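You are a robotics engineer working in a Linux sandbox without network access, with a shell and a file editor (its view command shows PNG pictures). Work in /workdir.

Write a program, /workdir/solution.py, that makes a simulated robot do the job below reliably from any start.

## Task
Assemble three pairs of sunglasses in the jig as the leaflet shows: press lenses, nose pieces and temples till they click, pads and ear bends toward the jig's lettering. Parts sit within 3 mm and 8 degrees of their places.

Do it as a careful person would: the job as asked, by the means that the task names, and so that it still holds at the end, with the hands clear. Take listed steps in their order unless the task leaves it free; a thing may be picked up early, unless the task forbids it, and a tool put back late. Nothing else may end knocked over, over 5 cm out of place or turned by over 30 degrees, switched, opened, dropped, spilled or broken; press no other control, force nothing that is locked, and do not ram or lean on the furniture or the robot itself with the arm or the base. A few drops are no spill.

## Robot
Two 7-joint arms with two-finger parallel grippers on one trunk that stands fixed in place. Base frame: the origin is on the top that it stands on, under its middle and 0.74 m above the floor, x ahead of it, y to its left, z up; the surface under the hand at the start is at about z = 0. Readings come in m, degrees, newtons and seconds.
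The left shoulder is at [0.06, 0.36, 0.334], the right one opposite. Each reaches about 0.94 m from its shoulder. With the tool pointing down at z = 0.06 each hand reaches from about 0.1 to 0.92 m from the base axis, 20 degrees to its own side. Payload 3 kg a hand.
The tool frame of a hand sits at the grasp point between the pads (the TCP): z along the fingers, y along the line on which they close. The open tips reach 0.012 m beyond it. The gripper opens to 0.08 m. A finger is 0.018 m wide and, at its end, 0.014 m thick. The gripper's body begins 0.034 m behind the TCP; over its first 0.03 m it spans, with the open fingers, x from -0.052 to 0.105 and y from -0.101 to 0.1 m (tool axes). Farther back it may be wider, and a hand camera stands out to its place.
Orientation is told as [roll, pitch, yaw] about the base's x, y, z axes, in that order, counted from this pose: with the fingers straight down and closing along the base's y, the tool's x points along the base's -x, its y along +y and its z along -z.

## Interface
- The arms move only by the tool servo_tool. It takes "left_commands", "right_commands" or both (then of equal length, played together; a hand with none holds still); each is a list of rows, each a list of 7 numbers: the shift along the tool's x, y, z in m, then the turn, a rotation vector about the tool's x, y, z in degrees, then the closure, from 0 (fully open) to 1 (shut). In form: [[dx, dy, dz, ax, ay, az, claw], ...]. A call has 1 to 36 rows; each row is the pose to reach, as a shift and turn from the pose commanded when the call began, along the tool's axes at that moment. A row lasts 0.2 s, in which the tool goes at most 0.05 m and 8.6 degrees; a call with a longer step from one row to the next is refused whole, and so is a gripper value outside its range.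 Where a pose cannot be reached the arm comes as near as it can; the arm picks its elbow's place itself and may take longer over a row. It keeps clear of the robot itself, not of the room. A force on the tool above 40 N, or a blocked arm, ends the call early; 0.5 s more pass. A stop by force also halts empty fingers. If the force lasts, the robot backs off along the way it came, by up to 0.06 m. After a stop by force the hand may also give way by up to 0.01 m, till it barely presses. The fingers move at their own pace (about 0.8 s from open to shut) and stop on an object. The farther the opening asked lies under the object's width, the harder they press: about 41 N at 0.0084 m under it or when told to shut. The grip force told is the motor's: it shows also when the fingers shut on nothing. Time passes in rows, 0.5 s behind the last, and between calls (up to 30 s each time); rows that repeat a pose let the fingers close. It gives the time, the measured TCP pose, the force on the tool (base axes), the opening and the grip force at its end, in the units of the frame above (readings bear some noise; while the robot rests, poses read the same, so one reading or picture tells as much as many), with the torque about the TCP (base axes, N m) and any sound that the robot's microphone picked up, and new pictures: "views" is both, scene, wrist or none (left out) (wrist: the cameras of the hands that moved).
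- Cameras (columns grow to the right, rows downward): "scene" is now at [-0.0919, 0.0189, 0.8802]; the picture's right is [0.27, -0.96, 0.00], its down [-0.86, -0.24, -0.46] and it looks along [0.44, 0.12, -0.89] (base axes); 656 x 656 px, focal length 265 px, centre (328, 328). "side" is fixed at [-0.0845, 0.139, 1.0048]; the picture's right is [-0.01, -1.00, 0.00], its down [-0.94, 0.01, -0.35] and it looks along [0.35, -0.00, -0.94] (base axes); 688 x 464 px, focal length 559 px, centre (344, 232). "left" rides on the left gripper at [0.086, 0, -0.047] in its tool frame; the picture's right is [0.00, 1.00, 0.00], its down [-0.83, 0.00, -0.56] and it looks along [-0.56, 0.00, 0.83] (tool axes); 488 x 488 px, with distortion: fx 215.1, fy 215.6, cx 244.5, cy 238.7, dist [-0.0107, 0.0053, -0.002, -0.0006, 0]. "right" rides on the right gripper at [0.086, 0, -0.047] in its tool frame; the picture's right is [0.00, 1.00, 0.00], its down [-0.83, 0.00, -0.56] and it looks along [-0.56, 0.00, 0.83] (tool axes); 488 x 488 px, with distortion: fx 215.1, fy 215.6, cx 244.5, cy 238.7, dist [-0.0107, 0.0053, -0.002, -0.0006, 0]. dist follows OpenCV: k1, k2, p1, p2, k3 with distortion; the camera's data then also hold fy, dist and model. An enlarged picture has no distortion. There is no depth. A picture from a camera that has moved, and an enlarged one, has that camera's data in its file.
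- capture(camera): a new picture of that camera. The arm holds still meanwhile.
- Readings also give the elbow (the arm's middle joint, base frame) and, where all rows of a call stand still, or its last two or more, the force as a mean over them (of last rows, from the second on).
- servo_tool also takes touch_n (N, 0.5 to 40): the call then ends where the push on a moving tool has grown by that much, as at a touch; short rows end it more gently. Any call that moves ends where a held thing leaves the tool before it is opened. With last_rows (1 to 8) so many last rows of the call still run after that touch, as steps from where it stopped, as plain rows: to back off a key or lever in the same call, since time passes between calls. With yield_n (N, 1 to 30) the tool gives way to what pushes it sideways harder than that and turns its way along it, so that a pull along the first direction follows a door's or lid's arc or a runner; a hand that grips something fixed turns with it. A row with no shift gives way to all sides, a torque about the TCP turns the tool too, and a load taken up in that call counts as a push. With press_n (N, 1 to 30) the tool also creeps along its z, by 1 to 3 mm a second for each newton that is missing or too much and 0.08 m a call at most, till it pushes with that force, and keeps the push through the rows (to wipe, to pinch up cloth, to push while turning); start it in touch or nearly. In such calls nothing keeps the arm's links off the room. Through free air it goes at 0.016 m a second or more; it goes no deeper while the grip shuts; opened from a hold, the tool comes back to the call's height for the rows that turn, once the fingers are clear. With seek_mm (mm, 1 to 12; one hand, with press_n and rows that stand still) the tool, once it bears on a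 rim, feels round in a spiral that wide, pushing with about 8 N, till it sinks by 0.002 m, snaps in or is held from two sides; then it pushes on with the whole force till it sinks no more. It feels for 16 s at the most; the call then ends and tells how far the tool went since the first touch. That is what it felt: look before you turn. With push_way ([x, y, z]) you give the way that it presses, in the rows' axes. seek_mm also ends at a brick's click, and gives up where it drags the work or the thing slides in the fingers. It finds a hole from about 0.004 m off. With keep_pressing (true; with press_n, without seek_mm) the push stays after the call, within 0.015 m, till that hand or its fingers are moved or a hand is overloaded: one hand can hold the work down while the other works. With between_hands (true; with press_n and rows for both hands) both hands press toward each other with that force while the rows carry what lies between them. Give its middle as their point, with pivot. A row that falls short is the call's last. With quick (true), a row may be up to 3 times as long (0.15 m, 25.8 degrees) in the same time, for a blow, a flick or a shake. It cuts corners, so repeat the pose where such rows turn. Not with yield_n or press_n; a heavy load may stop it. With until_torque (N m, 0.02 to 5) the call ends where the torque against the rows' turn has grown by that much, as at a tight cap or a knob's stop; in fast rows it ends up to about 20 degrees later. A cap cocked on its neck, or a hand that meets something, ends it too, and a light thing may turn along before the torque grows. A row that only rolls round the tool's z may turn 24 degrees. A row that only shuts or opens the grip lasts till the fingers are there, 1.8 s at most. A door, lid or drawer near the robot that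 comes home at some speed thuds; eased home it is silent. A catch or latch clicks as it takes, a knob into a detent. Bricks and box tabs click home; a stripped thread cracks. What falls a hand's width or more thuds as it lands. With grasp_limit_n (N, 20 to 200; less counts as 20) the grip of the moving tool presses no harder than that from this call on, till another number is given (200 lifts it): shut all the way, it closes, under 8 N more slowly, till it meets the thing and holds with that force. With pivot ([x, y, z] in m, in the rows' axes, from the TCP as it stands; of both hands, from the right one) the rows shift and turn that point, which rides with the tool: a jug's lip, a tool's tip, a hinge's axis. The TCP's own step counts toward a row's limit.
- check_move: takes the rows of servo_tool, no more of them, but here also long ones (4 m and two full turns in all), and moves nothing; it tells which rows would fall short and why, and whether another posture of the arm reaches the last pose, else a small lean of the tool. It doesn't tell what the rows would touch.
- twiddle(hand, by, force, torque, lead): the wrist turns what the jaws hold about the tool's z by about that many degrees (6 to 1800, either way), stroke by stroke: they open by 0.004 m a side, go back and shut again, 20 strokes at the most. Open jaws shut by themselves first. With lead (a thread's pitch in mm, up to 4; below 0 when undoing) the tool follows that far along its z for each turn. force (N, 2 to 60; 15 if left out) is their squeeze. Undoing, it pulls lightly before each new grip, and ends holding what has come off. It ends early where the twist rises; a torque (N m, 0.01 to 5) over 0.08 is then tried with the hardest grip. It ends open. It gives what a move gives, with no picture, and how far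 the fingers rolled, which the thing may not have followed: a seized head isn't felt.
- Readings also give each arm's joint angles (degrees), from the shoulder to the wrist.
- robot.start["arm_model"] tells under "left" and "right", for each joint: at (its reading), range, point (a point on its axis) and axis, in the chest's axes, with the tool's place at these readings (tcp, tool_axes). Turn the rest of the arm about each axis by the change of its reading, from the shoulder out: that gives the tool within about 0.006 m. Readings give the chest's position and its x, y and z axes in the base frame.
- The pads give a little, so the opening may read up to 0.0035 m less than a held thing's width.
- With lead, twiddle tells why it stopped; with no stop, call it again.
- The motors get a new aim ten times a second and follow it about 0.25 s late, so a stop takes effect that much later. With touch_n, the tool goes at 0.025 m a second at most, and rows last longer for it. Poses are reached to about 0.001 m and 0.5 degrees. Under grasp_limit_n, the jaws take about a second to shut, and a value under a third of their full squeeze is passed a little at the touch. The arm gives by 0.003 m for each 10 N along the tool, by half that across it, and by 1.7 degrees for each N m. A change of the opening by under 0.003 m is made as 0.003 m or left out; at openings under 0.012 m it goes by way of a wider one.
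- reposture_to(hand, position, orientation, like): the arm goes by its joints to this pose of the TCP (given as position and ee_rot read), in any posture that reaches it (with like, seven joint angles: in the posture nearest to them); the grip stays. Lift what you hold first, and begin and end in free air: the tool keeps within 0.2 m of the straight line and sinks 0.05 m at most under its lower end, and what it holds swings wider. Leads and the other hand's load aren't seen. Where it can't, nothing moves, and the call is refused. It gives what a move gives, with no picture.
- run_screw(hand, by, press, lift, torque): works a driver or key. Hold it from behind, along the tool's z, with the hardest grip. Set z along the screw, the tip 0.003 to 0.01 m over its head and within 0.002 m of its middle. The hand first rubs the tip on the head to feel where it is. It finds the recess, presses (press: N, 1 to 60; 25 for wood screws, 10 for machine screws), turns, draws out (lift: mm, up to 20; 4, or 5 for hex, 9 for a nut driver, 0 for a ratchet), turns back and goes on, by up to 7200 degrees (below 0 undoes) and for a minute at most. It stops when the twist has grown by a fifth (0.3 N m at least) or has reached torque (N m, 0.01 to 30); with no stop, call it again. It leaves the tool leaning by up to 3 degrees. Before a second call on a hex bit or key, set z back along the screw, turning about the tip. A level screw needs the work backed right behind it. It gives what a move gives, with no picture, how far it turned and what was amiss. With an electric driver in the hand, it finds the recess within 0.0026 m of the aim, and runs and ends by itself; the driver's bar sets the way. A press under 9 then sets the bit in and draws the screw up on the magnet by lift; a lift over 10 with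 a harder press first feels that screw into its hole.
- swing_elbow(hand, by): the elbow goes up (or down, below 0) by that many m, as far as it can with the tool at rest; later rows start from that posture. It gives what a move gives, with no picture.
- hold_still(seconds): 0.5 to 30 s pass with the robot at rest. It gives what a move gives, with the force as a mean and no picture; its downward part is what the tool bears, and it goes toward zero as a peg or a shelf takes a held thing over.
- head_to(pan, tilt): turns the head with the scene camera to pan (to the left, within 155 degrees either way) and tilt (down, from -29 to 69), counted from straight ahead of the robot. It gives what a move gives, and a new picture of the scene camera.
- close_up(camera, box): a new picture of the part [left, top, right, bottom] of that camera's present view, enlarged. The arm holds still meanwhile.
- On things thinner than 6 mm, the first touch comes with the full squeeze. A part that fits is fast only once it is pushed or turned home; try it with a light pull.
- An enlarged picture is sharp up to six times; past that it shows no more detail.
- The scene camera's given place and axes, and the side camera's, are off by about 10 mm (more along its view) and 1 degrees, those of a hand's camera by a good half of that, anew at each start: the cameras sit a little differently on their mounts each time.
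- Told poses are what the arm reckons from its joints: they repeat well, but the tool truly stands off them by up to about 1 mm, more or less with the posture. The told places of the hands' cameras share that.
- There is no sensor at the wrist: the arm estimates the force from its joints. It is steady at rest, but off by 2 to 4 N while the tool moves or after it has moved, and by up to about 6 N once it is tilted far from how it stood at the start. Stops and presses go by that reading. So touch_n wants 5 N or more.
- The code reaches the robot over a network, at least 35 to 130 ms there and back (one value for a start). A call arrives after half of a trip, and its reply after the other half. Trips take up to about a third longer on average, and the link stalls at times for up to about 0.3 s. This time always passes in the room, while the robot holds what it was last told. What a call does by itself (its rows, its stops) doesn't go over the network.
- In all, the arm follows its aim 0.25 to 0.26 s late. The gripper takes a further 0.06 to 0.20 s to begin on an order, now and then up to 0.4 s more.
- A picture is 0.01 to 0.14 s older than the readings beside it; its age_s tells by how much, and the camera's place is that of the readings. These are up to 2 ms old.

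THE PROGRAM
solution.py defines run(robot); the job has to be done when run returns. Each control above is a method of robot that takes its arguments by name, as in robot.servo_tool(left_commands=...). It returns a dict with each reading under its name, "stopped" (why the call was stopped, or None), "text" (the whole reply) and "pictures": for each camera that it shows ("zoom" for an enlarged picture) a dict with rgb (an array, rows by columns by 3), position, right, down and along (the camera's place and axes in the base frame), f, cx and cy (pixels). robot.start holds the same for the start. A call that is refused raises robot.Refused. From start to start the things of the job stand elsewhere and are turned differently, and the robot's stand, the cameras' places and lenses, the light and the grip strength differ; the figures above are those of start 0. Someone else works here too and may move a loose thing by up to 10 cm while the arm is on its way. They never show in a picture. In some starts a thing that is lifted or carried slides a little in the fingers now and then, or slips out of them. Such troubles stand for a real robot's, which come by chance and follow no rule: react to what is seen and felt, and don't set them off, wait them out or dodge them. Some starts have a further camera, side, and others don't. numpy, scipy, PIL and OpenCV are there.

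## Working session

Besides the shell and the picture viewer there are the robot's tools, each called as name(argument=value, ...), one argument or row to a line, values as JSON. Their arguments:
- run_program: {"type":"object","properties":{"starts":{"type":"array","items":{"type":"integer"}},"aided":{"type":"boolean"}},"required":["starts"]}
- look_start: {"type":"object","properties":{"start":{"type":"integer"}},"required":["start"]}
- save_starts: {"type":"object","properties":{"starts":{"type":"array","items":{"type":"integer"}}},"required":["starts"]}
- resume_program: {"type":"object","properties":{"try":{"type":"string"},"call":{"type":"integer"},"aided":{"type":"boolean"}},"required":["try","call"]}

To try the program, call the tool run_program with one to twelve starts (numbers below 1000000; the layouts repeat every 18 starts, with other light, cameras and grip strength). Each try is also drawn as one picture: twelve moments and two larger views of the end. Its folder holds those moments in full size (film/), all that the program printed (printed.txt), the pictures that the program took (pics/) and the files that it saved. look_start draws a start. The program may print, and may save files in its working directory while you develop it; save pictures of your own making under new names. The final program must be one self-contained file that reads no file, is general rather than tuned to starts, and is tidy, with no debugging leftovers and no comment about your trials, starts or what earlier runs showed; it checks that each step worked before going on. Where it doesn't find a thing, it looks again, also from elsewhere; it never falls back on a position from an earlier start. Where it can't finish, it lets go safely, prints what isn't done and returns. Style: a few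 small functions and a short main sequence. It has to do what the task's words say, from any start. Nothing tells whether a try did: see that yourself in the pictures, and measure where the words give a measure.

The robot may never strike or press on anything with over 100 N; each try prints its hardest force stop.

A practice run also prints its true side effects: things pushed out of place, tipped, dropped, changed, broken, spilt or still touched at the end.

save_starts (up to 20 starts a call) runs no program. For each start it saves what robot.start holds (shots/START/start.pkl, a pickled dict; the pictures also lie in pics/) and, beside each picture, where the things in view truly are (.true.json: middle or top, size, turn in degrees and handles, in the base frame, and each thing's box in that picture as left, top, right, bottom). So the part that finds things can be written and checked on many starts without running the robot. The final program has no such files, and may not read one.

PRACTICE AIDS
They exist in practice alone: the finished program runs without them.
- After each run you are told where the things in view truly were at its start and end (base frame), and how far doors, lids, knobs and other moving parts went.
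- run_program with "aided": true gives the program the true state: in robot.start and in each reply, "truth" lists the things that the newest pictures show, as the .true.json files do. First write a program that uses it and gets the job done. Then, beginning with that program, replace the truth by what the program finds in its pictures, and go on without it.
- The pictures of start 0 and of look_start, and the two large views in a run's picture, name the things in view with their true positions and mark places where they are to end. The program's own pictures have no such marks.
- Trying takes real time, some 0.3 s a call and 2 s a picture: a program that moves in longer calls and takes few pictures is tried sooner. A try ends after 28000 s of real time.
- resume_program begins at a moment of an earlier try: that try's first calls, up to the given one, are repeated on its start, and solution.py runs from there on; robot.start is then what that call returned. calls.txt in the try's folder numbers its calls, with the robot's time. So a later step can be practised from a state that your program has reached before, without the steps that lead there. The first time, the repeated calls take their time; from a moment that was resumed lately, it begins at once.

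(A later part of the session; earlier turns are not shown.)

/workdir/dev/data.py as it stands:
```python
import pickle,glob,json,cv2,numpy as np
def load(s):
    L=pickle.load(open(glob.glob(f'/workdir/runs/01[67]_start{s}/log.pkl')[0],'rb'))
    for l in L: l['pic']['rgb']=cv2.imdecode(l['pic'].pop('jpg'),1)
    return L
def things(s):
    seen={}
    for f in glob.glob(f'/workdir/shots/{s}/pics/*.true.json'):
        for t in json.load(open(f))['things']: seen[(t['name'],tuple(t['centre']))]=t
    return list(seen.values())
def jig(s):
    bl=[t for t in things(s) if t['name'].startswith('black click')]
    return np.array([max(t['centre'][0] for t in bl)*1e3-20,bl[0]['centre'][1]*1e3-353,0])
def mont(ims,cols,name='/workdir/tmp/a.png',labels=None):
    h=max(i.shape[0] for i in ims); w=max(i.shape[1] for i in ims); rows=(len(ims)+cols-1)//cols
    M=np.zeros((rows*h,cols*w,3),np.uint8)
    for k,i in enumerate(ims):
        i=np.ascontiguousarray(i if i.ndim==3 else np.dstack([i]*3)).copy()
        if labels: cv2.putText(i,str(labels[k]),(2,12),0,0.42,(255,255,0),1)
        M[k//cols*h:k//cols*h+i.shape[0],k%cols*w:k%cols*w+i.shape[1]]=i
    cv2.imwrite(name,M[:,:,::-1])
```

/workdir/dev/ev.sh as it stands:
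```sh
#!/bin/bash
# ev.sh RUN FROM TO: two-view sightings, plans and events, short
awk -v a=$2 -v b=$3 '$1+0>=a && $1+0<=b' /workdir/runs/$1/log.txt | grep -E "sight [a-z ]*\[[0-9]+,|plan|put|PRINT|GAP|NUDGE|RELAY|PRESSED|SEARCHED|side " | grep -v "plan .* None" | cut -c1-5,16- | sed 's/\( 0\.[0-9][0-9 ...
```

run_program(
  starts=[59,72,74,75,76,78,79,80,81,82,84,87],
  aided=true,
)

```text
start 59: the program ran to its end; ended at 1487 s after 775 calls; force stops 0; side effects: none; picture: runs/038_start59/film.png
truly, at the start (base frame, m): black sunglass front middle [0.123, -0.06, 0.006], turned -94.0 degrees; red sunglass front middle [0.241, -0.028, 0.023], turned -153.0 degrees; cream sunglass front middle [0.364, 0.159, 0.024], turned -164.0 degrees; square green lens middle [0.24, -0.246, 0.024], turned -84.0 degrees; black click-in temple middle [0.335, 0.273, 0.078], turned 180.0 degrees; square green lens middle [0.238, -0.339, 0.016], turned -87.0 degrees; black click-in temple middle [0.295, 0.273, 0.078], turned 180.0 degrees; nose piece middle [0.275, -0.445, 0.005], turned 23.0 degrees; round brown lens middle [0.387, -0.24, 0.024], turned -90.0 degrees; red click-in temple middle [0.255, 0.273, 0.078], turned 180.0 degrees; round brown lens middle [0.387, -0.305, 0.024], turned -89.0 degrees; red click-in temple middle [0.215, 0.273, 0.078], turned 180.0 degrees; nose piece middle [0.359, -0.486, 0.005], turned -6.0 degrees; oval blue lens middle [0.314, -0.243, 0.024], turned -90.0 degrees; cream click-in temple middle [0.415, 0.273, 0.078], turned 180.0 degrees; oval blue lens middle [0.315, -0.312, 0.024], turned -90.0 degrees
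truly, at the end (base frame, m): black sunglass front middle [0.387, -0.08, 0.019], turned -90.0 degrees; red sunglass front middle [0.639, 0.137, 0.006], turned 135.0 degrees; cream sunglass front middle [0.243, -0.08, 0.019], turned -90.0 degrees; square green lens middle [0.24, -0.246, 0.024], turned -84.0 degrees; black click-in temple middle [0.335, 0.273, 0.078], turned 180.0 degrees; square green lens middle [0.238, -0.339, 0.016], turned -87.0 degrees; black click-in temple middle [0.295, 0.273, 0.078], turned 180.0 degrees; nose piece middle [0.275, -0.445, 0.005], turned 23.0 degrees; round brown lens middle [0.387, -0.24, 0.024], turned -90.0 degrees; red click-in temple middle [0.255, 0.273, 0.078], turned 180.0 degrees; round brown lens middle [0.387, -0.305, 0.024], turned -89.0 degrees; red click-in temple middle [0.215, 0.273, 0.078], turned 180.0 degrees; nose piece middle [0.359, -0.486, 0.005], turned -6.0 degrees; oval blue lens middle [0.314, -0.243, 0.024], turned -90.0 degrees; cream click-in temple middle [0.415, 0.273, 0.078], turned 180.0 degrees; oval blue lens middle [0.315, -0.312, 0.024], turned -90.0 degrees
Stopped: gave up on a red front.
Not done: red front of the red pair, blue lens of the cream pair, blue lens of the cream p

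start 72: the program ran to its end; ended at 1719 s after 939 calls; force stops 3, the hardest at 48 N; side effects: none; picture: runs/038_start72/film.png
truly, at the start (base frame, m): black sunglass front middle [0.489, 0.166, 0.011], turned 92.0 degrees; red sunglass front middle [0.389, 0.154, 0.022], turned -84.0 degrees; cream sunglass front middle [0.385, -0.006, 0.019], turned -36.0 degrees; square green lens middle [0.292, -0.149, 0.024], turned -89.0 degrees; black click-in temple middle [0.385, 0.373, 0.078], turned -180.0 degrees; square green lens middle [0.293, -0.212, 0.024], turned -90.0 degrees; black click-in temple middle [0.345, 0.373, 0.078], turned -180.0 degrees; nose piece middle [0.151, 0.03, 0.005], turned -77.0 degrees; round brown lens middle [0.437, -0.14, 0.024], turned -90.0 degrees; red click-in temple middle [0.305, 0.373, 0.078], turned -180.0 degrees; round brown lens middle [0.429, -0.205, 0.024], turned -87.0 degrees; red click-in temple middle [0.265, 0.373, 0.078], turned -180.0 degrees; nose piece middle [0.192, 0.089, 0.005], turned 111.0 degrees; oval blue lens middle [0.365, -0.14, 0.024], turned -90.0 degrees; cream click-in temple middle [0.465, 0.373, 0.078], turned -180.0 degrees; oval blue lens middle [0.364, -0.225, 0.023], turned -93.0 degrees
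truly, at the end (base frame, m): black sunglass front middle [0.437, 0.02, 0.019], turned -90.0 degrees; red sunglass front middle [0.365, 0.02, 0.019], turned -90.0 degrees; cream sunglass front middle [0.293, 0.02, 0.019], turned -90.0 degrees; square green lens middle [0.437, -0.013, 0.016], turned -91.0 degrees; black click-in temple middle [0.431, 0.087, 0.091], turned -90.0 degrees; square green lens middle [0.437, 0.053, 0.016], turned -90.0 degrees; black click-in temple middle [0.431, -0.046, 0.091], turned -90.0 degrees; nose piece middle [0.368, 0.02, 0.024], turned -91.0 degrees; round brown lens middle [0.365, -0.013, 0.016], turned -90.0 degrees; red click-in temple middle [0.359, 0.087, 0.091], turned -90.0 degrees; round brown lens middle [0.365, 0.053, 0.016], turned -150.0 degrees; red click-in temple middle [0.358, -0.046, 0.091], turned -91.0 degrees; nose piece middle [0.44, 0.02, 0.024], turned -91.0 degrees; oval blue lens middle [0.293, -0.013, 0.016], turned -89.0 degrees; cream click-in temple middle [0.286, 0.086, 0.091], turned -90.0 degrees; oval blue lens middle [0.293, 0.053, 0.016], turned -90.0 degrees
All three pairs are assembled.

start 74: the program ran to its end; ended at 1547 s after 857 calls; force stops 1, the hardest at 40 N; side effects: none; picture: runs/038_start74/film.png
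truly, at the start (base frame, m): black sunglass front middle [0.552, 0.309, 0.006], turned 143.0 degrees; red sunglass front middle [0.319, 0.097, 0.02], turned -82.0 degrees; cream sunglass front middle [0.436, 0.148, 0.024], turned -96.0 degrees; square green lens middle [0.298, -0.237, 0.024], turned -82.0 degrees; black click-in temple middle [0.385, 0.273, 0.078], turned -180.0 degrees; square green lens middle [0.293, -0.312, 0.024], turned -90.0 degrees; black click-in temple middle [0.345, 0.273, 0.078], turned -180.0 degrees; nose piece middle [0.3, -0.168, 0.013], turned -48.0 degrees; round brown lens middle [0.43, -0.247, 0.024], turned -84.0 degrees; red click-in temple middle [0.305, 0.273, 0.078], turned -180.0 degrees; round brown lens middle [0.434, -0.313, 0.024], turned -87.0 degrees; red click-in temple middle [0.265, 0.273, 0.078], turned -180.0 degrees; nose piece middle [0.281, -0.393, 0.014], turned 112.0 degrees; oval blue lens middle [0.365, -0.24, 0.024], turned -90.0 degrees; cream click-in temple middle [0.465, 0.273, 0.078], turned -180.0 degrees; oval blue lens middle [0.361, -0.314, 0.024], turned -90.0 degrees
truly, at the end (base frame, m): black sunglass front middle [0.437, -0.08, 0.019], turned -90.0 degrees; red sunglass front middle [0.365, -0.08, 0.019], turned -90.0 degrees; cream sunglass front middle [0.293, -0.08, 0.019], turned -90.0 degrees; square green lens middle [0.437, -0.047, 0.016], turned -90.0 degrees; black click-in temple middle [0.43, -0.014, 0.091], turned -91.0 degrees; square green lens middle [0.437, -0.113, 0.016], turned -90.0 degrees; black click-in temple middle [0.43, -0.147, 0.091], turned -91.0 degrees; nose piece middle [0.367, -0.08, 0.024], turned -90.0 degrees; round brown lens middle [0.365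, -0.113, 0.016], turned -126.0 degrees; red click-in temple middle [0.358, -0.013, 0.091], turned -90.0 degrees; round brown lens middle [0.365, -0.047, 0.016], turned -106.0 degrees; red click-in temple middle [0.358, -0.146, 0.091], turned -90.0 degrees; nose piece middle [0.295, -0.08, 0.024], turned -89.0 degrees; oval blue lens middle [0.293, -0.113, 0.016], turned -90.0 degrees; cream click-in temple middle [0.286, -0.014, 0.091], turned -90.0 degrees; oval blue lens middle [0.293, -0.047, 0.016], turned -90.0 degrees
All three pairs are assembled.

start 75: the program ran to its end; ended at 1426 s after 764 calls; force stops 1, the hardest at 40 N; side effects: none; picture: runs/038_start75/film.png
truly, at the start (base frame, m): black sunglass front middle [0.26, 0.025, 0.012], turned -180.0 degrees; red sunglass front middle [0.28, -0.064, 0.019], turned -165.0 degrees; cream sunglass front middle [0.177, 0.204, 0.006], turned 105.0 degrees; square green lens middle [0.293, -0.24, 0.024], turned -90.0 degrees; black click-in temple middle [0.385, 0.273, 0.078], turned 180.0 degrees; square green lens middle [0.293, -0.312, 0.024], turned -90.0 degrees; black click-in temple middle [0.345, 0.273, 0.078], turned 180.0 degrees; nose piece middle [0.163, -0.165, 0.005], turned -71.0 degrees; round brown lens middle [0.437, -0.24, 0.024], turned -90.0 degrees; red click-in temple middle [0.305, 0.273, 0.078], turned 180.0 degrees; round brown lens middle [0.433, -0.319, 0.024], turned -89.0 degrees; red click-in temple middle [0.265, 0.273, 0.078], turned 180.0 degrees; nose piece middle [0.501, -0.193, 0.005], turned 49.0 degrees; oval blue lens middle [0.365, -0.24, 0.024], turned -90.0 degrees; cream click-in temple middle [0.465, 0.273, 0.078], turned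 180.0 degrees; oval blue lens middle [0.36, -0.316, 0.024], turned -93.0 degrees
truly, at the end (base frame, m): black sunglass front middle [0.437, -0.08, 0.019], turned -90.0 degrees; red sunglass front middle [0.365, -0.08, 0.019], turned -90.0 degrees; cream sunglass front middle [0.293, -0.08, 0.019], turned -90.0 degrees; square green lens middle [0.437, -0.113, 0.016], turned -90.0 degrees; black click-in temple middle [0.43, -0.014, 0.091], turned -90.0 degrees; square green lens middle [0.437, -0.047, 0.016], turned -90.0 degrees; black click-in temple middle [0.431, -0.147, 0.091], turned -90.0 degrees; nose piece middle [0.368, -0.079, 0.024], turned -92.0 degrees; round brown lens middle [0.365, -0.047, 0.016], turned -168.0 degrees; red click-in temple middle [0.359, -0.013, 0.091], turned -90.0 degrees; round brown lens middle [0.365, -0.113, 0.016], turned -110.0 degrees; red click-in temple middle [0.358, -0.146, 0.091], turned -91.0 degrees; nose piece middle [0.44, -0.081, 0.024], turned -87.0 degrees; oval blue lens middle [0.293, -0.113, 0.016], turned -91.0 degrees; cream click-in temple middle [0.287, -0.013, 0.091], turned -91.0 degrees; oval blue lens middle [0.293, -0.047, 0.016], turned -90.0 degrees
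All three pairs are assembled.

start 76: the program ran to its end; ended at 1670 s after 892 calls; force stops 2, the hardest at 40 N; side effects: none; picture: runs/038_start76/film.png
truly, at the start (base frame, m): black sunglass front middle [0.187, 0.215, 0.006], turned 30.0 degrees; red sunglass front middle [0.246, 0.101, 0.016], turned -162.0 degrees; cream sunglass front middle [0.444, -0.028, 0.019], turned 4.0 degrees; square green lens middle [0.297, -0.134, 0.024], turned -91.0 degrees; black click-in temple middle [0.385, 0.373, 0.078], turned 180.0 degrees; square green lens middle [0.289, -0.215, 0.024], turned -92.0 degrees; black click-in temple middle [0.345, 0.373, 0.078], turned 180.0 degrees; nose piece middle [0.319, -0.273, 0.011], turned -121.0 degrees; round brown lens middle [0.437, -0.14, 0.024], turned -90.0 degrees; red click-in temple middle [0.305, 0.373, 0.078], turned 180.0 degrees; round brown lens middle [0.437, -0.212, 0.024], turned -90.0 degrees; red click-in temple middle [0.265, 0.373, 0.078], turned 180.0 degrees; nose piece middle [0.4, 0.051, 0.013], turned 179.0 degrees; oval blue lens middle [0.365, -0.14, 0.024], turned -90.0 degrees; cream click-in temple middle [0.465, 0.373, 0.078], turned 180.0 degrees; oval blue lens middle [0.365, -0.21, 0.024], turned -91.0 degrees
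truly, at the end (base frame, m): black sunglass front middle [0.437, 0.02, 0.019], turned -90.0 degrees; red sunglass front middle [0.365, 0.02, 0.019], turned -90.0 degrees; cream sunglass front middle [0.293, 0.02, 0.019], turned -90.0 degrees; square green lens middle [0.437, -0.013, 0.016], turned -89.0 degrees; black click-in temple middle [0.431, 0.087, 0.091], turned -91.0 degrees; square green lens middle [0.437, 0.053, 0.016], turned -90.0 degrees; black click-in temple middle [0.43, -0.046, 0.091], turned -90.0 degrees; nose piece middle [0.296, 0.02, 0.024], turned -90.0 degrees; round brown lens middle [0.365, 0.053, 0.016], turned -129.0 degrees; red click-in temple middle [0.359, 0.087, 0.091], turned -90.0 degrees; round brown lens middle [0.365, -0.013, 0.016], turned -88.0 degrees; red click-in temple middle [0.359, -0.046, 0.091], turned -90.0 degrees; nose piece middle [0.44, 0.02, 0.024], turned -90.0 degrees; oval blue lens middle [0.293, 0.053, 0.016], turned -89.0 degrees; cream click-in temple middle [0.287, 0.087, 0.091], turned -90.0 degrees; oval blue lens middle [0.293, -0.013, 0.016], turned -91.0 degrees
All three pairs are assembled.

start 78: the program ran to its end; ended at 1664 s after 917 calls; force stops 0; side effects: none; picture: runs/038_start78/film.png
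truly, at the start (base frame, m): black sunglass front middle [0.165, 0.566, 0.006], turned -94.0 degrees; red sunglass front middle [0.359, 0.328, 0.024], turned -47.0 degrees; cream sunglass front middle [0.323, 0.147, 0.019], turned -33.0 degrees; square green lens middle [0.239, 0.015, 0.024], turned -86.0 degrees; black click-in temple middle [0.335, 0.523, 0.078], turned 180.0 degrees; square green lens middle [0.245, -0.053, 0.024], turned -92.0 degrees; black click-in temple middle [0.295, 0.523, 0.078], turned 180.0 degrees; nose piece middle [0.493, -0.152, 0.005], turned 148.0 degrees; round brown lens middle [0.387, 0.01, 0.024], turned -90.0 degrees; red click-in temple middle [0.255, 0.523, 0.078], turned 180.0 degrees; round brown lens middle [0.387, -0.062, 0.024], turned -90.0 degrees; red click-in temple middle [0.215, 0.523, 0.078], turned 180.0 degrees; nose piece middle [0.183, 0.141, 0.007], turned 66.0 degrees; oval blue lens middle [0.315, 0.01, 0.024], turned -90.0 degrees; cream click-in temple middle [0.415, 0.523, 0.078], turned 180.0 degrees; oval blue lens middle [0.315, -0.062, 0.024], turned -90.0 degrees
truly, at the end (base frame, m): black sunglass front middle [0.387, 0.17, 0.019], turned -90.0 degrees; red sunglass front middle [0.315, 0.17, 0.019], turned -90.0 degrees; cream sunglass front middle [0.243, 0.17, 0.019], turned -90.0 degrees; square green lens middle [0.387, 0.203, 0.016], turned -90.0 degrees; black click-in temple middle [0.38, 0.236, 0.091], turned -90.0 degrees; square green lens middle [0.387, 0.137, 0.016], turned -90.0 degrees; black click-in temple middle [0.38, 0.103, 0.091], turned -89.0 degrees; nose piece middle [0.39, 0.17, 0.024], turned -90.0 degrees; round brown lens middle [0.315, 0.203, 0.016],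 turned -109.0 degrees; red click-in temple middle [0.308, 0.236, 0.091], turned -90.0 degrees; round brown lens middle [0.315, 0.137, 0.016], turned -111.0 degrees; red click-in temple middle [0.308, 0.103, 0.091], turned -90.0 degrees; nose piece middle [0.246, 0.17, 0.024], turned -90.0 degrees; oval blue lens middle [0.243, 0.203, 0.016], turned -90.0 degrees; cream click-in temple middle [0.236, 0.236, 0.091], turned -90.0 degrees; oval blue lens middle [0.243, 0.137, 0.016], turned -89.0 degrees
All three pairs are assembled.

start 79: the program ran to its end; ended at 2178 s after 1178 calls; force stops 1, the hardest at 40 N; side effects: none; picture: runs/038_start79/film.png
truly, at the start (base frame, m): black sunglass front middle [0.193, 0.278, 0.006], turned 71.0 degrees; red sunglass front middle [0.348, 0.229, 0.024], turned 162.0 degrees; cream sunglass front middle [0.326, 0.001, 0.019], turned -19.0 degrees; square green lens middle [0.293, -0.14, 0.024], turned -90.0 degrees; black click-in temple middle [0.385, 0.373, 0.078], turned -180.0 degrees; square green lens middle [0.296, -0.205, 0.024], turned -90.0 degrees; black click-in temple middle [0.345, 0.373, 0.078], turned -180.0 degrees; nose piece middle [0.254, -0.345, 0.005], turned 109.0 degrees; round brown lens middle [0.437, -0.14, 0.024], turned -90.0 degrees; red click-in temple middle [0.305, 0.373, 0.078], turned -180.0 degrees; round brown lens middle [0.437, -0.212, 0.024], turned -90.0 degrees; red click-in temple middle [0.265, 0.373, 0.078], turned -180.0 degrees; nose piece middle [0.143, -0.162, 0.005], turned 134.0 degrees; oval blue lens middle [0.365, -0.14, 0.024], turned -90.0 degrees; cream click-in temple middle [0.465, 0.373, 0.078], turned -180.0 degrees;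 oval blue lens middle [0.369, -0.221, 0.024], turned -83.0 degrees
truly, at the end (base frame, m): black sunglass front middle [0.437, 0.02, 0.019], turned -90.0 degrees; red sunglass front middle [0.365, 0.02, 0.019], turned -90.0 degrees; cream sunglass front middle [0.293, 0.02, 0.019], turned -90.0 degrees; square green lens middle [0.437, 0.053, 0.016], turned -90.0 degrees; black click-in temple middle [0.43, 0.087, 0.091], turned -91.0 degrees; square green lens middle [0.437, -0.013, 0.016], turned -90.0 degrees; black click-in temple middle [0.43, -0.046, 0.091], turned -90.0 degrees; nose piece middle [0.296, 0.02, 0.024], turned -93.0 degrees; round brown lens middle [0.365, -0.013, 0.016], turned -90.0 degrees; red click-in temple middle [0.359, 0.087, 0.091], turned -90.0 degrees; round brown lens middle [0.365, 0.053, 0.016], turned -147.0 degrees; red click-in temple middle [0.359, -0.046, 0.091], turned -90.0 degrees; nose piece middle [0.439, 0.02, 0.024], turned -91.0 degrees; oval blue lens middle [0.293, -0.013, 0.016], turned -91.0 degrees; cream click-in temple middle [0.287, 0.086, 0.091], turned -91.0 degrees; oval blue lens middle [0.293, 0.053, 0.016], turned -89.0 degrees
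All three pairs are assembled.

start 80: the program ran to its end; ended at 1584 s after 879 calls; force stops 2, the hardest at 40 N; side effects: none; picture: runs/038_start80/film.png
truly, at the start (base frame, m): black sunglass front middle [0.461, 0.12, 0.021], turned -121.0 degrees; red sunglass front middle [0.18, -0.2, 0.006], turned -82.0 degrees; cream sunglass front middle [0.374, -0.034, 0.023], turned -11.0 degrees; square green lens middle [0.293, -0.24, 0.024], turned -90.0 degrees; black click-in temple middle [0.385, 0.273, 0.078], turned -180.0 degrees; square green lens middle [0.293, -0.31, 0.024], turned -96.0 degrees; black click-in temple middle [0.345, 0.273, 0.078], turned -180.0 degrees; nose piece middle [0.499, -0.211, 0.005], turned -159.0 degrees; round brown lens middle [0.437, -0.24, 0.024], turned -90.0 degrees; red click-in temple middle [0.305, 0.273, 0.078], turned -180.0 degrees; round brown lens middle [0.432, -0.312, 0.024], turned -89.0 degrees; red click-in temple middle [0.265, 0.273, 0.078], turned -180.0 degrees; nose piece middle [0.432, -0.102, 0.018], turned -170.0 degrees; oval blue lens middle [0.365, -0.24, 0.024], turned -90.0 degrees; cream click-in temple middle [0.465, 0.273, 0.078], turned -180.0 degrees; oval blue lens middle [0.362, -0.357, 0.013], turned -96.0 degrees
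truly, at the end (base frame, m): black sunglass front middle [0.437, -0.08, 0.019], turned -90.0 degrees; red sunglass front middle [0.365, -0.08, 0.019], turned -90.0 degrees; cream sunglass front middle [0.293, -0.08, 0.019], turned -90.0 degrees; square green lens middle [0.437, -0.047, 0.016], turned -91.0 degrees; black click-in temple middle [0.431, -0.014, 0.091], turned -89.0 degrees; square green lens middle [0.437, -0.113, 0.016], turned -90.0 degrees; black click-in temple middle [0.431, -0.147, 0.091], turned -90.0 degrees; nose piece middle [0.44, -0.08, 0.024], turned -91.0 degrees; round brown lens middle [0.365, -0.113, 0.016], turned -173.0 degrees; red click-in temple middle [0.359, -0.014, 0.091], turned -89.0 degrees; round brown lens middle [0.365, -0.047, 0.016], turned -114.0 degrees; red click-in temple middle [0.359, -0.147, 0.091], turned -89.0 degrees; nose piece middle [0.368, -0.08, 0.024], turned -88.0 degrees; oval blue lens middle [0.293, -0.113, 0.016], turned -90.0 degrees; cream click-in temple middle [0.287, -0.014, 0.091], turned -91.0 degrees; oval blue lens middle [0.293, -0.047, 0.016], turned -90.0 degrees
All three pairs are assembled.

start 81: the program ran to its end; ended at 1901 s after 1003 calls; force stops 1, the hardest at 40 N; side effects: none; picture: runs/038_start81/film.png
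truly, at the start (base frame, m): black sunglass front middle [0.146, -0.106, 0.006], turned 58.0 degrees; red sunglass front middle [0.199, 0.149, 0.015], turned -113.0 degrees; cream sunglass front middle [0.342, 0.013, 0.022], turned 123.0 degrees; square green lens middle [0.249, -0.237, 0.024], turned -88.0 degrees; black click-in temple middle [0.335, 0.273, 0.078], turned 180.0 degrees; square green lens middle [0.241, -0.329, 0.02], turned -89.0 degrees; black click-in temple middle [0.295, 0.273, 0.078], turned 180.0 degrees; nose piece middle [0.265, -0.171, 0.013], turned 45.0 degrees; round brown lens middle [0.378, -0.246, 0.024], turned -98.0 degrees; red click-in temple middle [0.255, 0.273, 0.078], turned 180.0 degrees; round brown lens middle [0.387, -0.312, 0.024], turned -90.0 degrees; red click-in temple middle [0.215, 0.273, 0.078], turned 180.0 degrees; nose piece middle [0.438, -0.214, 0.005], turned 70.0 degrees; oval blue lens middle [0.311, -0.247, 0.024], turned -90.0 degrees; cream click-in temple middle [0.415, 0.273, 0.078], turned 180.0 degrees; oval blue lens middle [0.312, -0.321, 0.024], turned -87.0 degrees
truly, at the end (base frame, m): black sunglass front middle [0.387, -0.08, 0.019], turned -90.0 degrees; red sunglass front middle [0.315, -0.08, 0.019], turned -90.0 degrees; cream sunglass front middle [0.243, -0.08, 0.019], turned -90.0 degrees; square green lens middle [0.387, -0.113, 0.016], turned -90.0 degrees; black click-in temple middle [0.38, -0.013, 0.091], turned -90.0 degrees; square green lens middle [0.387, -0.047, 0.016], turned 90.0 degrees; black click-in temple middle [0.38, -0.146, 0.091], turned -90.0 degrees; nose piece middle [0.246, -0.08, 0.024], turned -90.0 degrees; round brown lens middle [0.315, -0.047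, 0.016], turned -159.0 degrees; red click-in temple middle [0.308, -0.013, 0.091], turned -90.0 degrees; round brown lens middle [0.315, -0.113, 0.016], turned -93.0 degrees; red click-in temple middle [0.308, -0.146, 0.091], turned -90.0 degrees; nose piece middle [0.39, -0.08, 0.024], turned -90.0 degrees; oval blue lens middle [0.243, -0.113, 0.016], turned -90.0 degrees; cream click-in temple middle [0.237, -0.013, 0.091], turned -89.0 degrees; oval blue lens middle [0.243, -0.047, 0.016], turned -89.0 degrees
All three pairs are assembled.

start 82: the program ran to its end; ended at 1739 s after 920 calls; force stops 2, the hardest at 40 N; side effects: none; picture: runs/038_start82/film.png
truly, at the start (base frame, m): black sunglass front middle [0.127, 0.637, 0.006], turned -107.0 degrees; red sunglass front middle [0.256, 0.236, 0.023], turned -39.0 degrees; cream sunglass front middle [0.251, 0.438, 0.024], turned -100.0 degrees; square green lens middle [0.247, 0.119, 0.024], turned -91.0 degrees; black click-in temple middle [0.335, 0.623, 0.078], turned 180.0 degrees; square green lens middle [0.243, 0.038, 0.024], turned -90.0 degrees; black click-in temple middle [0.295, 0.623, 0.078], turned 180.0 degrees; nose piece middle [0.326, -0.107, 0.005], turned 104.0 degrees; round brown lens middle [0.387, 0.11, 0.024], turned -90.0 degrees; red click-in temple middle [0.255, 0.623, 0.078], turned 180.0 degrees; round brown lens middle [0.387, 0.044, 0.024], turned -92.0 degrees; red click-in temple middle [0.215, 0.623, 0.078], turned 180.0 degrees; nose piece middle [0.393, 0.245, 0.018], turned -150.0 degrees; oval blue lens middle [0.315, 0.11, 0.024], turned -90.0 degrees; cream click-in temple middle [0.415, 0.623, 0.078], turned 180.0 degrees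; oval blue lens middle [0.315, 0.038, 0.024], turned -90.0 degrees
truly, at the end (base frame, m): black sunglass front middle [0.387, 0.27, 0.019], turned -90.0 degrees; red sunglass front middle [0.315, 0.27, 0.019], turned -90.0 degrees; cream sunglass front middle [0.243, 0.27, 0.019], turned -90.0 degrees; square green lens middle [0.387, 0.303, 0.016], turned -90.0 degrees; black click-in temple middle [0.381, 0.336, 0.091], turned -90.0 degrees; square green lens middle [0.387, 0.237, 0.016], turned -90.0 degrees; black click-in temple middle [0.381, 0.203, 0.091], turned -89.0 degrees; nose piece middle [0.246, 0.27, 0.024], turned -91.0 degrees; round brown lens middle [0.315, 0.303, 0.016], turned -112.0 degrees; red click-in temple middle [0.309, 0.337, 0.091], turned -89.0 degrees; round brown lens middle [0.315, 0.237, 0.016], turned -147.0 degrees; red click-in temple middle [0.309, 0.204, 0.091], turned -90.0 degrees; nose piece middle [0.39, 0.269, 0.024], turned -88.0 degrees; oval blue lens middle [0.243, 0.303, 0.016], turned 91.0 degrees; cream click-in temple middle [0.237, 0.336, 0.091], turned -89.0 degrees; oval blue lens middle [0.243, 0.237, 0.016], turned -90.0 degrees
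All three pairs are assembled.

start 84: the program ran to its end; ended at 1564 s after 860 calls; force stops 1, the hardest at 40 N; side effects: none; picture: runs/038_start84/film.png
truly, at the start (base frame, m): black sunglass front middle [0.256, 0.053, 0.016], turned 72.0 degrees; red sunglass front middle [0.19, -0.143, 0.006], turned -69.0 degrees; cream sunglass front middle [0.186, 0.246, 0.006], turned -123.0 degrees; square green lens middle [0.293, -0.24, 0.024], turned -90.0 degrees; black click-in temple middle [0.385, 0.273, 0.078], turned 180.0 degrees; square green lens middle [0.295, -0.339, 0.016], turned -93.0 degrees; black click-in temple middle [0.345, 0.273, 0.078], turned 180.0 degrees; nose piece middle [0.445, -0.11, 0.018], turned 148.0 degrees; round brown lens middle [0.435, -0.245, 0.024], turned -89.0 degrees; red click-in temple middle [0.305, 0.273, 0.078], turned 180.0 degrees; round brown lens middle [0.437, -0.312, 0.024], turned -90.0 degrees; red click-in temple middle [0.265, 0.273, 0.078], turned 180.0 degrees; nose piece middle [0.406, -0.422, 0.005], turned 18.0 degrees; oval blue lens middle [0.365, -0.24, 0.024], turned -90.0 degrees; cream click-in temple middle [0.465, 0.273, 0.078], turned 180.0 degrees; oval blue lens middle [0.363, -0.313, 0.024], turned -85.0 degrees
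truly, at the end (base frame, m): black sunglass front middle [0.437, -0.08, 0.019], turned -90.0 degrees; red sunglass front middle [0.365, -0.08, 0.019], turned -90.0 degrees; cream sunglass front middle [0.293, -0.08, 0.019], turned -90.0 degrees; square green lens middle [0.437, -0.113, 0.016], turned -90.0 degrees; black click-in temple middle [0.431, -0.013, 0.091], turned -90.0 degrees; square green lens middle [0.437, -0.047, 0.016], turned -90.0 degrees; black click-in temple middle [0.431, -0.146, 0.091], turned -90.0 degrees; nose piece middle [0.368, -0.08, 0.024], turned -90.0 degrees; round brown lens middle [0.365, -0.113, 0.016], turned -138.0 degrees; red click-in temple middle [0.359, -0.013, 0.091], turned -91.0 degrees; round brown lens middle [0.365, -0.047, 0.016], turned -112.0 degrees; red click-in temple middle [0.359, -0.146, 0.091], turned -91.0 degrees; nose piece middle [0.295, -0.08, 0.024], turned -90.0 degrees; oval blue lens middle [0.293, -0.047, 0.016], turned -90.0 degrees; cream click-in temple middle [0.286, -0.013, 0.091], turned -91.0 degrees; oval blue lens middle [0.293, -0.113, 0.016], turned -90.0 degrees
All three pairs are assembled.

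start 87: the program ran to its end; ended at 1561 s after 841 calls; force stops 2, the hardest at 43 N; side effects: none; picture: runs/038_start87/film.png
truly, at the start (base frame, m): black sunglass front middle [0.277, 0.151, 0.019], turned 145.0 degrees; red sunglass front middle [0.369, 0.305, 0.024], turned 117.0 degrees; cream sunglass front middle [0.221, 0.301, 0.006], turned 98.0 degrees; square green lens middle [0.291, -0.036, 0.024], turned -86.0 degrees; black click-in temple middle [0.385, 0.473, 0.078], turned -180.0 degrees; square green lens middle [0.289, -0.145, 0.017], turned -92.0 degrees; black click-in temple middle [0.345, 0.473, 0.078], turned -180.0 degrees; nose piece middle [0.506, 0.026, 0.005], turned 99.0 degrees; round brown lens middle [0.428, -0.045, 0.024], turned -93.0 degrees; red click-in temple middle [0.305, 0.473, 0.078], turned -180.0 degrees; round brown lens middle [0.43, -0.114, 0.024], turned -87.0 degrees; red click-in temple middle [0.265, 0.473, 0.078], turned -180.0 degrees; nose piece middle [0.228, -0.257, 0.005], turned -175.0 degrees; oval blue lens middle [0.369, -0.036, 0.024], turned -92.0 degrees; cream click-in temple middle [0.465, 0.473, 0.078], turned -180.0 degrees; oval blue lens middle [0.366, -0.116, 0.024], turned -92.0 degrees
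truly, at the end (base frame, m): black sunglass front middle [0.437, 0.12, 0.019], turned -90.0 degrees; red sunglass front middle [0.365, 0.12, 0.019], turned -90.0 degrees; cream sunglass front middle [0.293, 0.12, 0.019], turned -90.0 degrees; square green lens middle [0.437, 0.087, 0.016], turned -90.0 degrees; black click-in temple middle [0.431, 0.186, 0.091], turned -90.0 degrees; square green lens middle [0.437, 0.153, 0.016], turned -90.0 degrees; black click-in temple middle [0.431, 0.053, 0.091], turned -90.0 degrees; nose piece middle [0.44, 0.12, 0.024], turned -90.0 degrees; round brown lens middle [0.365, 0.087, 0.016], turned 7.0 degrees; red click-in temple middle [0.359, 0.186, 0.091], turned -90.0 degrees; round brown lens middle [0.365, 0.153, 0.016], turned -166.0 degrees; red click-in temple middle [0.359, 0.053, 0.091], turned -90.0 degrees; nose piece middle [0.296, 0.12, 0.024], turned -90.0 degrees; oval blue lens middle [0.293, 0.087, 0.016], turned -89.0 degrees; cream click-in temple middle [0.286, 0.186, 0.091], turned -90.0 degrees; oval blue lens middle [0.293, 0.153, 0.016], turned 91.0 degrees
All three pairs are assembled.
```

```bash
cd /workdir; bash dev/ev.sh 038_start59 0 420 | head -70; grep -h "PRINT" runs/038_start[78]*/log.txt | cut -c17- | sort | uniq -c
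```

```text
 77 sight N [20, 21] 0.13 [-277 -343 11][8 -7 -151]  tilt 0
 87 sight N [24, 25] 0.48 [45 -400 5][1 0 84]  tilt 0
 99 sight green lens [28, 29] 0.46 [-74 -165 24][1 -0 5]  tilt 0
 103 sight green lens [30, 31] 0.51 [-76 -257 16][26 -2 0]  tilt 24
 114 sight N [35, 36] 0.22 [14 -67 20][-87 19 1 ]  tilt 0
 118 sight N [37, 38] 0.27 [-58 -68 17 ][-87 1 -0 ]  tilt 0
 122 sight N [39, 40] 0.25 [2 -67 18][-93 -1 -179 ]  tilt 0
 137 SEARCHED missing []
 142 sight black front [48, 49] 0.42 [-191 21 0][0 1 -3]  tilt 0
 142 plan black front right cost 0 open 52 pick [-191 21 13][-0 -1 176]
 155  goal [72 0 13][0 0 -0]
 161 GAP black front 0.8
 172 sight black front [53, 54] 0.34 [72 -0 12][0 1 -0]  tilt 0
 176 sight red front [55, 56] 0.43 [-75 54 18 ][-1 11 -64]  tilt 11
 176 plan red front left cost 2 open 63 pick [-43 66 30][11 1 26]
 184  goal [235 340 0][0 0 -135]
 193 GAP red front -0.4
 201 sight cream front [60, 61] 0.50 [49 240 19][0 0 -73]  tilt 0
 201 plan cream front left cost 0 open 52 pick [49 240 31][-0 -0 106]
 215  goal [-72 0 13][0 0 -0]
 222 GAP cream front 0.1
 233 sight cream front [65, 66] 0.44 [-71 0 13][-0 0 -0]  tilt 0
 237 sight N [67, 68] 0.31 [2 -68 18][-92 2 179]  tilt 0
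 237 plan N right cost 9 open 27 rough pick [8 -71 34 ][-0 46 -89]
 242 a N is no longer where it was.
 252 sight N [71, 72] 0.12 [14 -71 20 ][-14 8 -17]  tilt 0
 256 sight N [73, 74] 0.11 [13 -73 14][-28 -8 -14]  tilt 0
 258 SEARCHED missing []
 264 sight red front [76, 77] 0.40 [235 340 0][-0 0 -135 ]  tilt 0
 264 plan red front left cost 0 open 52 pick [234 340 13][-0 0 -135 ]
 274  goal [-0 0 13][0 0 -0]
 275 a red front slipped out of the fingers.
 289 sight red front [80, 81] 0.45 [285 293 11][179 -12 65]  tilt 168
 289 SEARCHED missing []
 293 sight red front [82, 83] 0.44 [285 293 11][179 -12 65]  tilt 168
 293 ASIDE NUDGE
 320 sight red front [84, 85] 0.53 [314 265 12][179 0 62]  tilt 180
 320 ASIDE NUDGE
 339 sight red front [86, 87] 0.44 [318 243 12][179 -3 54]  tilt 180
 339 ASIDE NUDGE
 370 sight red front [92, 93] 0.52 [322 231 12][179 0 45]  tilt 180
 370 ASIDE NUDGE
     11 PRINT All three pairs are assembled.
      1 PRINT Trying again: a black front slipped out of the fingers.
      2 PRINT Trying again: a blue lens slipped out of the fingers.
      1 PRINT Trying again: a cream front is no longer where it was.
      2 PRINT Trying again: a green lens does not go down.
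      3 PRINT Trying again: a green lens is no longer where it was.
      2 PRINT Trying again: a green lens slipped out of the fingers.
      1 PRINT Trying again: a nose piece did not click.
      2 PRINT Trying again: a nose piece does not lie on its seat.
      2 PRINT Trying again: a nose piece has turned in the fingers.
      1 PRINT Trying again: a nose piece is no longer where it was.
      1 PRINT Trying again: the fingers missed a green lens.
      1 PRINT Trying again: the fingers missed a nose piece.
      2 PRINT Trying again: the left arm found no way.
      1 PRINT Trying again: the right arm found no way.
```

View /workdir/runs/038_start59/film.png

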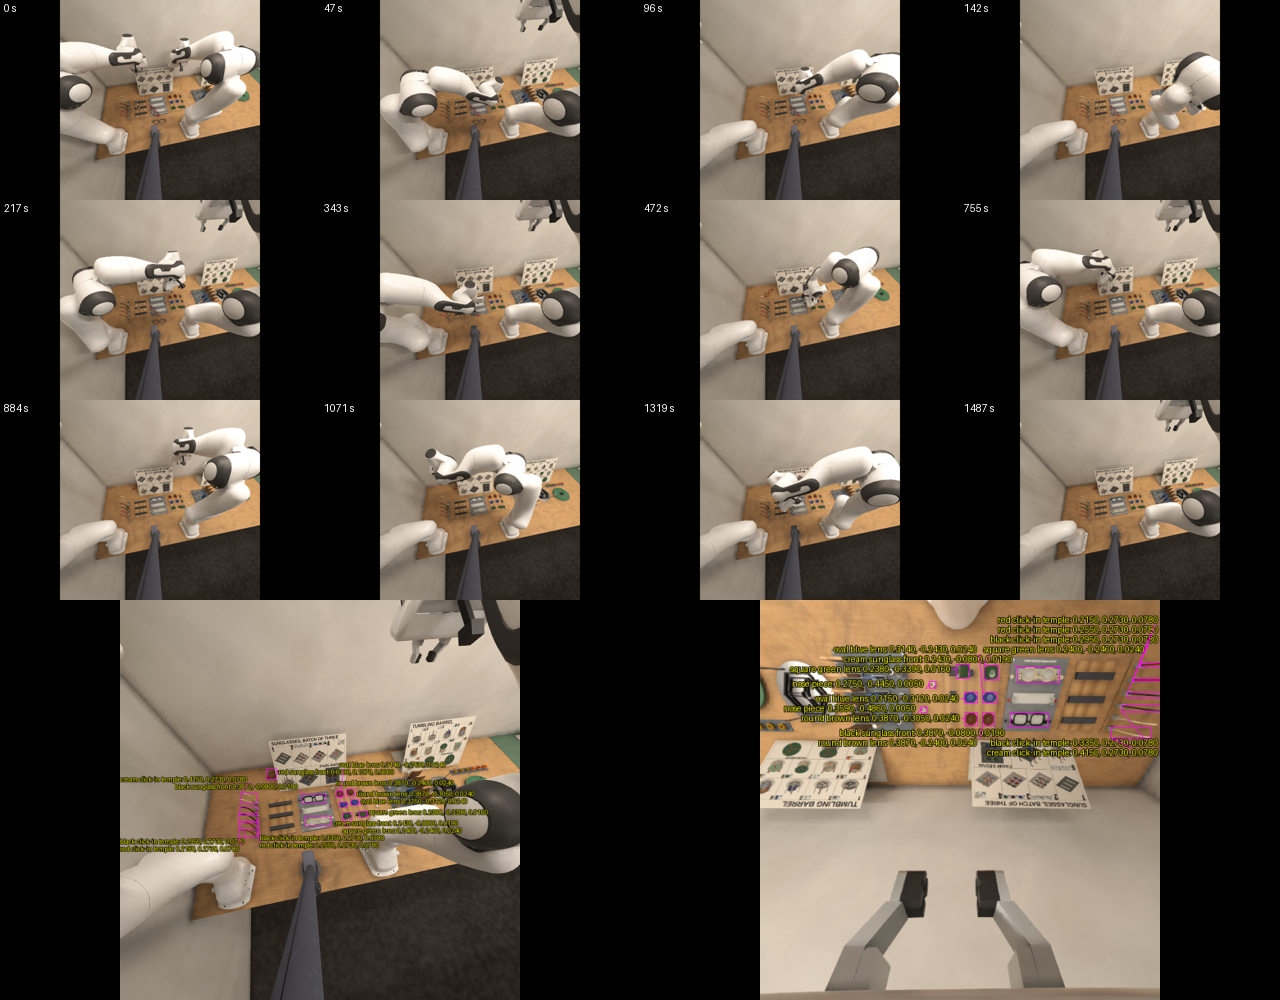

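```bash
cd /workdir && cat dev/tools.py tmp/why.py tmp/t10.py; ls tmp/*.py | tr '\n' ' '; grep -l S2.pkl tmp/*.py
```

```text
import sys; sys.path.insert(0,'/workdir/dev')
import pickle,time,glob,numpy as np,cv2
import sol; from sol import *
import data; from data import mont
np.set_printoptions(suppress=True,linewidth=170,precision=2)
def told(p): 
    u,_,vt=np.linalg.svd(np.array([p['right'],p['down'],p['along']]).T); return frame(np.array(p['position'])*1e3,u@vt)
def pic(l,e=np.eye(4)):
    p=l['pic']; return Picture(p['rgb'],told(p)@e,p['f'],np.array([p['cx'],p['cy']])-.5)
def draw(P,items,sc=1,count=1500):
    im=cv2.resize(P.image,None,fx=sc,fy=sc,interpolation=cv2.INTER_CUBIC if sc>=1 else cv2.INTER_AREA)
    for it in items:
        shape,pose=it[:2]; col=it[2] if len(it)>2 else (0,255,255)
        pts,_=seen_outline(shape,pose,P,count); q=np.round((P.project(apply(pose,pts))+.5)*sc-.5).astype(int)
        im[q[:,1],q[:,0]]=col
    return im
def show(T): return '%s %s'%(place(T).round(1),Rotation.from_matrix(T[:3,:3]).as_euler('xyz',degrees=True).round(1))
def stations(s,D=None):
    M=pickle.load(open('/workdir/tmp/M.pkl','rb')); D=D or data.load(s); out=[]
    for dy in(-330,-110,110,330):
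        ls=[l for l in D if l['tag']==f'tile{dy}']
        if ls:
            P=stitch([pic(l,M[s,ls[0]['hand']][0]) for l in ls]); P.tool=ls[0]['T']; out.append(P)
    return out
def ortho(P,x0,x1,y0,y1,z,res,o=(0,0),step=20):
    gx=np.arange(x1,x0,-res)-res/2; gy=np.arange(y1,y0,-res)-res/2
    X=np.stack([*np.meshgrid(gx+o[0],gy+o[1],indexing='ij'),np.full((len(gx),len(gy)),z)],-1)
    im=cv2.remap(P.image,P.project(X).astype(np.float32),None,cv2.INTER_LINEAR); ov=im.copy()
    if not step: return im
    for x in range(int(np.ceil(x0/step))*step,int(x1)+1,step): t=int((x1-x)/res); cv2.line(ov,(0,t),(9999,t),(0,255,255)); cv2.putText(im,str(x),(0,t-1),0,.35,(255,255,255))
    for y in range(int(np.ceil(y0/step))*step,int(y1)+1,step): t=int((y1-y)/res); cv2.line(ov,(t,0),(t,9999),(0,255,255)); cv2.putText(im,str(y),(t+1,10),0,.35,(255,255,255))
    return cv2.addWeighted(im,.8,ov,.2,0)
def stitch(tiles):
    """One picture from enlarged parts of the same view."""
    focal = tiles[0].focal
    boxes = [(-.5 - tile.centre, np.array(tile.image.shape[1::-1]) - .5 - tile.centre) for tile in tiles]
    corners = np.array([np.array(pair) * focal / tile.focal for pair, tile in zip(boxes, tiles)])
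    centre, size = -corners[:, 0].min(0) - .5, np.ptp(corners, axis=(0, 1)).round().astype(int)
    image = np.zeros((size[1], size[0], 3), np.uint8)
    for tile in tiles:
        scale = focal / tile.focal
        mapping = np.c_[np.eye(2) * scale, centre - tile.centre * scale]
        cv2.warpAffine(tile.image, mapping, tuple(size), image, borderMode=cv2.BORDER_TRANSPARENT)
    return Picture(image, tiles[0].camera, focal, centre, tiles[0].grey, tiles[0].blockers)



# ---- replay of logged runs
class _Rob:
    def __init__(s,start): s.start=start
def rundir(r): return glob.glob(f'/workdir/runs/{r}*')[0] if '/' not in r else r
def state(r,n=None):
    d=rundir(r); ns=sorted(int(f.split('/')[-1][:-4]) for f in glob.glob(d+'/s/*.pkl')); n=max(k for k in ns if n is None or k<=n)
    S=pickle.load(open(f'{d}/s/{n}.pkl','rb')); c=Cell(_Rob(pickle.load(open(d+'/start.pkl','rb')))); c.leaflet=S.get('leaflet',shift(160)); c.set_jig(S['jig'])
    c.arm=next((a for a in c.arms if a.name==S['arm']),None)
    for a,(a.mount,a.grey,a.claw,a.aim,a.joints) in zip(c.arms,S['arms']): a.pose=a.aim
    for name,pose,m,seat,tries in S['parts']:
        p=Part(KIND[name],pose,m); p.tries=tries; c.parts.append(p)
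        p.seat=seat and next(s for step in STEPS for s in step if s.kind is p.kind and (s.colour,s.place[1])==(seat[0],seat[1][1]))
    return c
KIND={k.name:k for k in KINDS}
def lpic(r,i):
    D=pickle.load(open(f'{rundir(r)}/p/{i}.pkl','rb')); bl=[]
    for t,T in D['blockers']: s=Shape.__new__(Shape); s.triangles=t; bl.append((s,T))
    P=Picture(np.ascontiguousarray(cv2.imdecode(D['png'],1)[:,:,::-1]),D['camera'],D['focal'],D['centre'],D['grey'],bl); P.tool=D['tool']; P.hand=D['hand']; P.truth=D['truth']; P.id=i; return P
def stream(f):
    out=[]
    try:
        with open(f,'rb') as h:
            while True: out.append(pickle.load(h))
    except (EOFError,FileNotFoundError): return out
def annotated(r,i,sc=1):
    P=lpic(r,i); d=rundir(r); items=[]
    for name,ids,g,T,a in stream(d+'/fits.pkl'):
        if i in ids and (name in KIND or name=='JIG'): items.append((KIND[name].shape if name in KIND else JIG,T))
    S=[(KIND[name].shape,f[0][1]) for name,ids,f in stream(d+'/sight.pkl') if i in ids and f and f[0][0]>.1]
    if any(i in ids for _,ids,_ in stream(d+'/sight.pkl')): items=S
    return draw(P,items,sc,300)
import sys; sys.path.insert(0,'/workdir/dev')
from tools import *
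def why(room,pose,hand,load,jb):
    points = room.points[norm(room.points[:, :2] - place(pose)[:2], axis=1) < 240]
    sn = clearance(pose[None], hand, points, 4)[0]
    if sn<.2: return 'snug%.1f'%sn
    line = frame(np.outer(np.arange(8, 210, 8), UP)) @ pose
    overhead = points[points[:, 2] > max(35, place(pose)[2] - 20)]
    r = np.minimum(clearance(line, hand, points), clearance(line@load[1], load[0], overhead))
    free = (np.minimum.accumulate(r) > .2) & (np.minimum(r, clearance(line@load[1], load[0], points)) > 5)
    h = np.nonzero(free[4:])[0] + 4
    if not len(h): return 'line'
    ch=room.arm.chain; hover=line[h[0]]
    high=ch.postures(hover)
    if not len(high): return 'noIK'
    low,us=ch.solve(pose,high)
    if not us.any(): return 'noIKlow'
    rm=room.around_arm(np.vstack([high,low])).reshape(2,-1).min(0)
    o=room.posture(pose,hover,jb)
    if o: return 'OK%.1f'%o[0]
    return 'post '+' '.join('r%d/j%d/q%d'%(a,b,c) for a,b,c,u in zip(rm,np.abs(high-low).max(1),low[:,2],us) if u)
def table(c,part,pose=None,rough=False,arms=None,only=None):
    pose=part.pose if pose is None else pose; k=part.kind
    for a in arms or c.arms:
        room=c.room(a,part); C=Counter(); ex={}
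        for i,(tw,g) in enumerate([*product(k.twins,k.grips),*product([np.eye(4)],part.rough_grips() if rough else [])]):
            T=pose@tw@g.pose
            if T[2,2]<-.55 and abs(T[2,1])<.6:
                w=why(room,T,hand_boxes(g.width,g.opening),(k.box,inv(g.pose)),a.joints); key=w[:4].rstrip('0123456789.-'); C[key]+=1; ex.setdefault(key,[]).append((w,int(angle(-T[:3,2],UP)),round(float(g.cost),1)))
        print(a.name,dict(C)); 
        for key in ex:
            if key in('OK','post'): print('   ',ex[key][:6])
            if key=='snug': print('   best snug',max(ex[key],key=lambda e:float(e[0][4:])))
def first_state(r):
    ns=sorted(int(f.split('/')[-1][:-4]) for f in glob.glob(rundir(r)+'/s/*.pkl')); c=state(r,ns[0])
    for b in c.arms: b.joints,b.pose,b.width=b.parked,b.parking,30
    return c
def near(c,x,y): return min(c.parts,key=lambda p:norm(place(inv(c.jig)@p.pose)[:2]-(x,y)))
if __name__=='__main__':
    r,x,y=sys.argv[1],float(sys.argv[2]),float(sys.argv[3]); c=first_state(r); p=near(c,x,y)
    print(p.kind.name,show(p.pose),'%.2f'%p.merit); table(c,p,rough=len(sys.argv)>4)
import sys; sys.path.insert(0,'/workdir/tmp')
from why import *
class Stop_(Exception): pass
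def go(self,stop): raise Stop_(stop)
Cell.go=go; Arm.jaws=lambda *a,**k:None
import sol
och=sol.cheapest
def test(r,n,x,y):
    c=state(r,n); p=near(c,x,y)
    for b in c.arms: b.width=30
    print(r,p.kind.name,show(inv(c.jig)@p.pose),'tucks',c.tucks(p),'tries',p.tries); t=time.time()
    p.tries=1
    k=move_aside(c,p).pick(); print(' pick',k and (k.stop.arm.name,k.grip.cost,show(inv(c.jig)@k.stop.pose@DOWN)),time.time()-t); t=time.time()
    last=[]
    def ch(o,pr,*a):
        r=och(o,pr,*a); last.append(r); return r
    sol.cheapest=ch
    try: nudge(c,p)
    except Stop_ as s: o=last[-1]; print(' nudge %.1f'%o[0],o[1][0].arm.name,show(inv(c.jig)@o[1][0].pose@DOWN),o[1][1:],time.time()-t)
    except Mishap as e: print(' ',e,time.time()-t)
    sol.cheapest=och
if __name__=='__main__':
    test('036_start42',644,-19,3); test('036_start37',661,57,215); test('036_start40',725,40,-83); test('036_start46',1794,-35,6); test('036_start46',1819,-39,-39); test('036_start46',1829,-35,-72)
tmp/allplans.py tmp/b1.py tmp/c1.py tmp/c2.py tmp/c3.py tmp/c4.py tmp/c5.py tmp/c6.py tmp/c7.py tmp/c8.py tmp/c9.py tmp/d1.py tmp/d2.py tmp/d3.py tmp/dry.py tmp/e.py tmp/e1.py tmp/e2.py tmp/e3.py tmp/e4.py tmp/h1.py tmp/i.py tmp/k1.py tmp/k2.py tmp/k3.py tmp/k4.py tmp/l.py tmp/logm.py tmp/look.py tmp/mont.py tmp/n1.py tmp/nose_stats.py tmp/nz1.py tmp/nz2.py tmp/p1.py tmp/p2.py tmp/p3.py tmp/prep.py tmp/q1.py tmp/q2.py tmp/q3.py tmp/q4.py tmp/q5.py tmp/q6.py tmp/r1.py tmp/rk.py tmp/s1.py tmp/solution_030.py tmp/st1.py tmp/st2.py tmp/st3.py tmp/st4.py tmp/st5.py tmp/sum.py tmp/sum2.py tmp/t.py tmp/t1.py tmp/t10.py tmp/t11.py tmp/t12.py tmp/t13.py tmp/t14.py tmp/t15.py tmp/t16.py tmp/t17.py tmp/t2.py tmp/t3.py tmp/t4.py tmp/t5.py tmp/t6.py tmp/t7.py tmp/t8.py tmp/t9.py tmp/tr.py tmp/v.py tmp/w1.py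 tmp/w2.py tmp/w3.py tmp/w4.py tmp/w5.py tmp/w6.py tmp/w7.py tmp/w8.py tmp/why.py tmp/t16.py
tmp/t17.py
```

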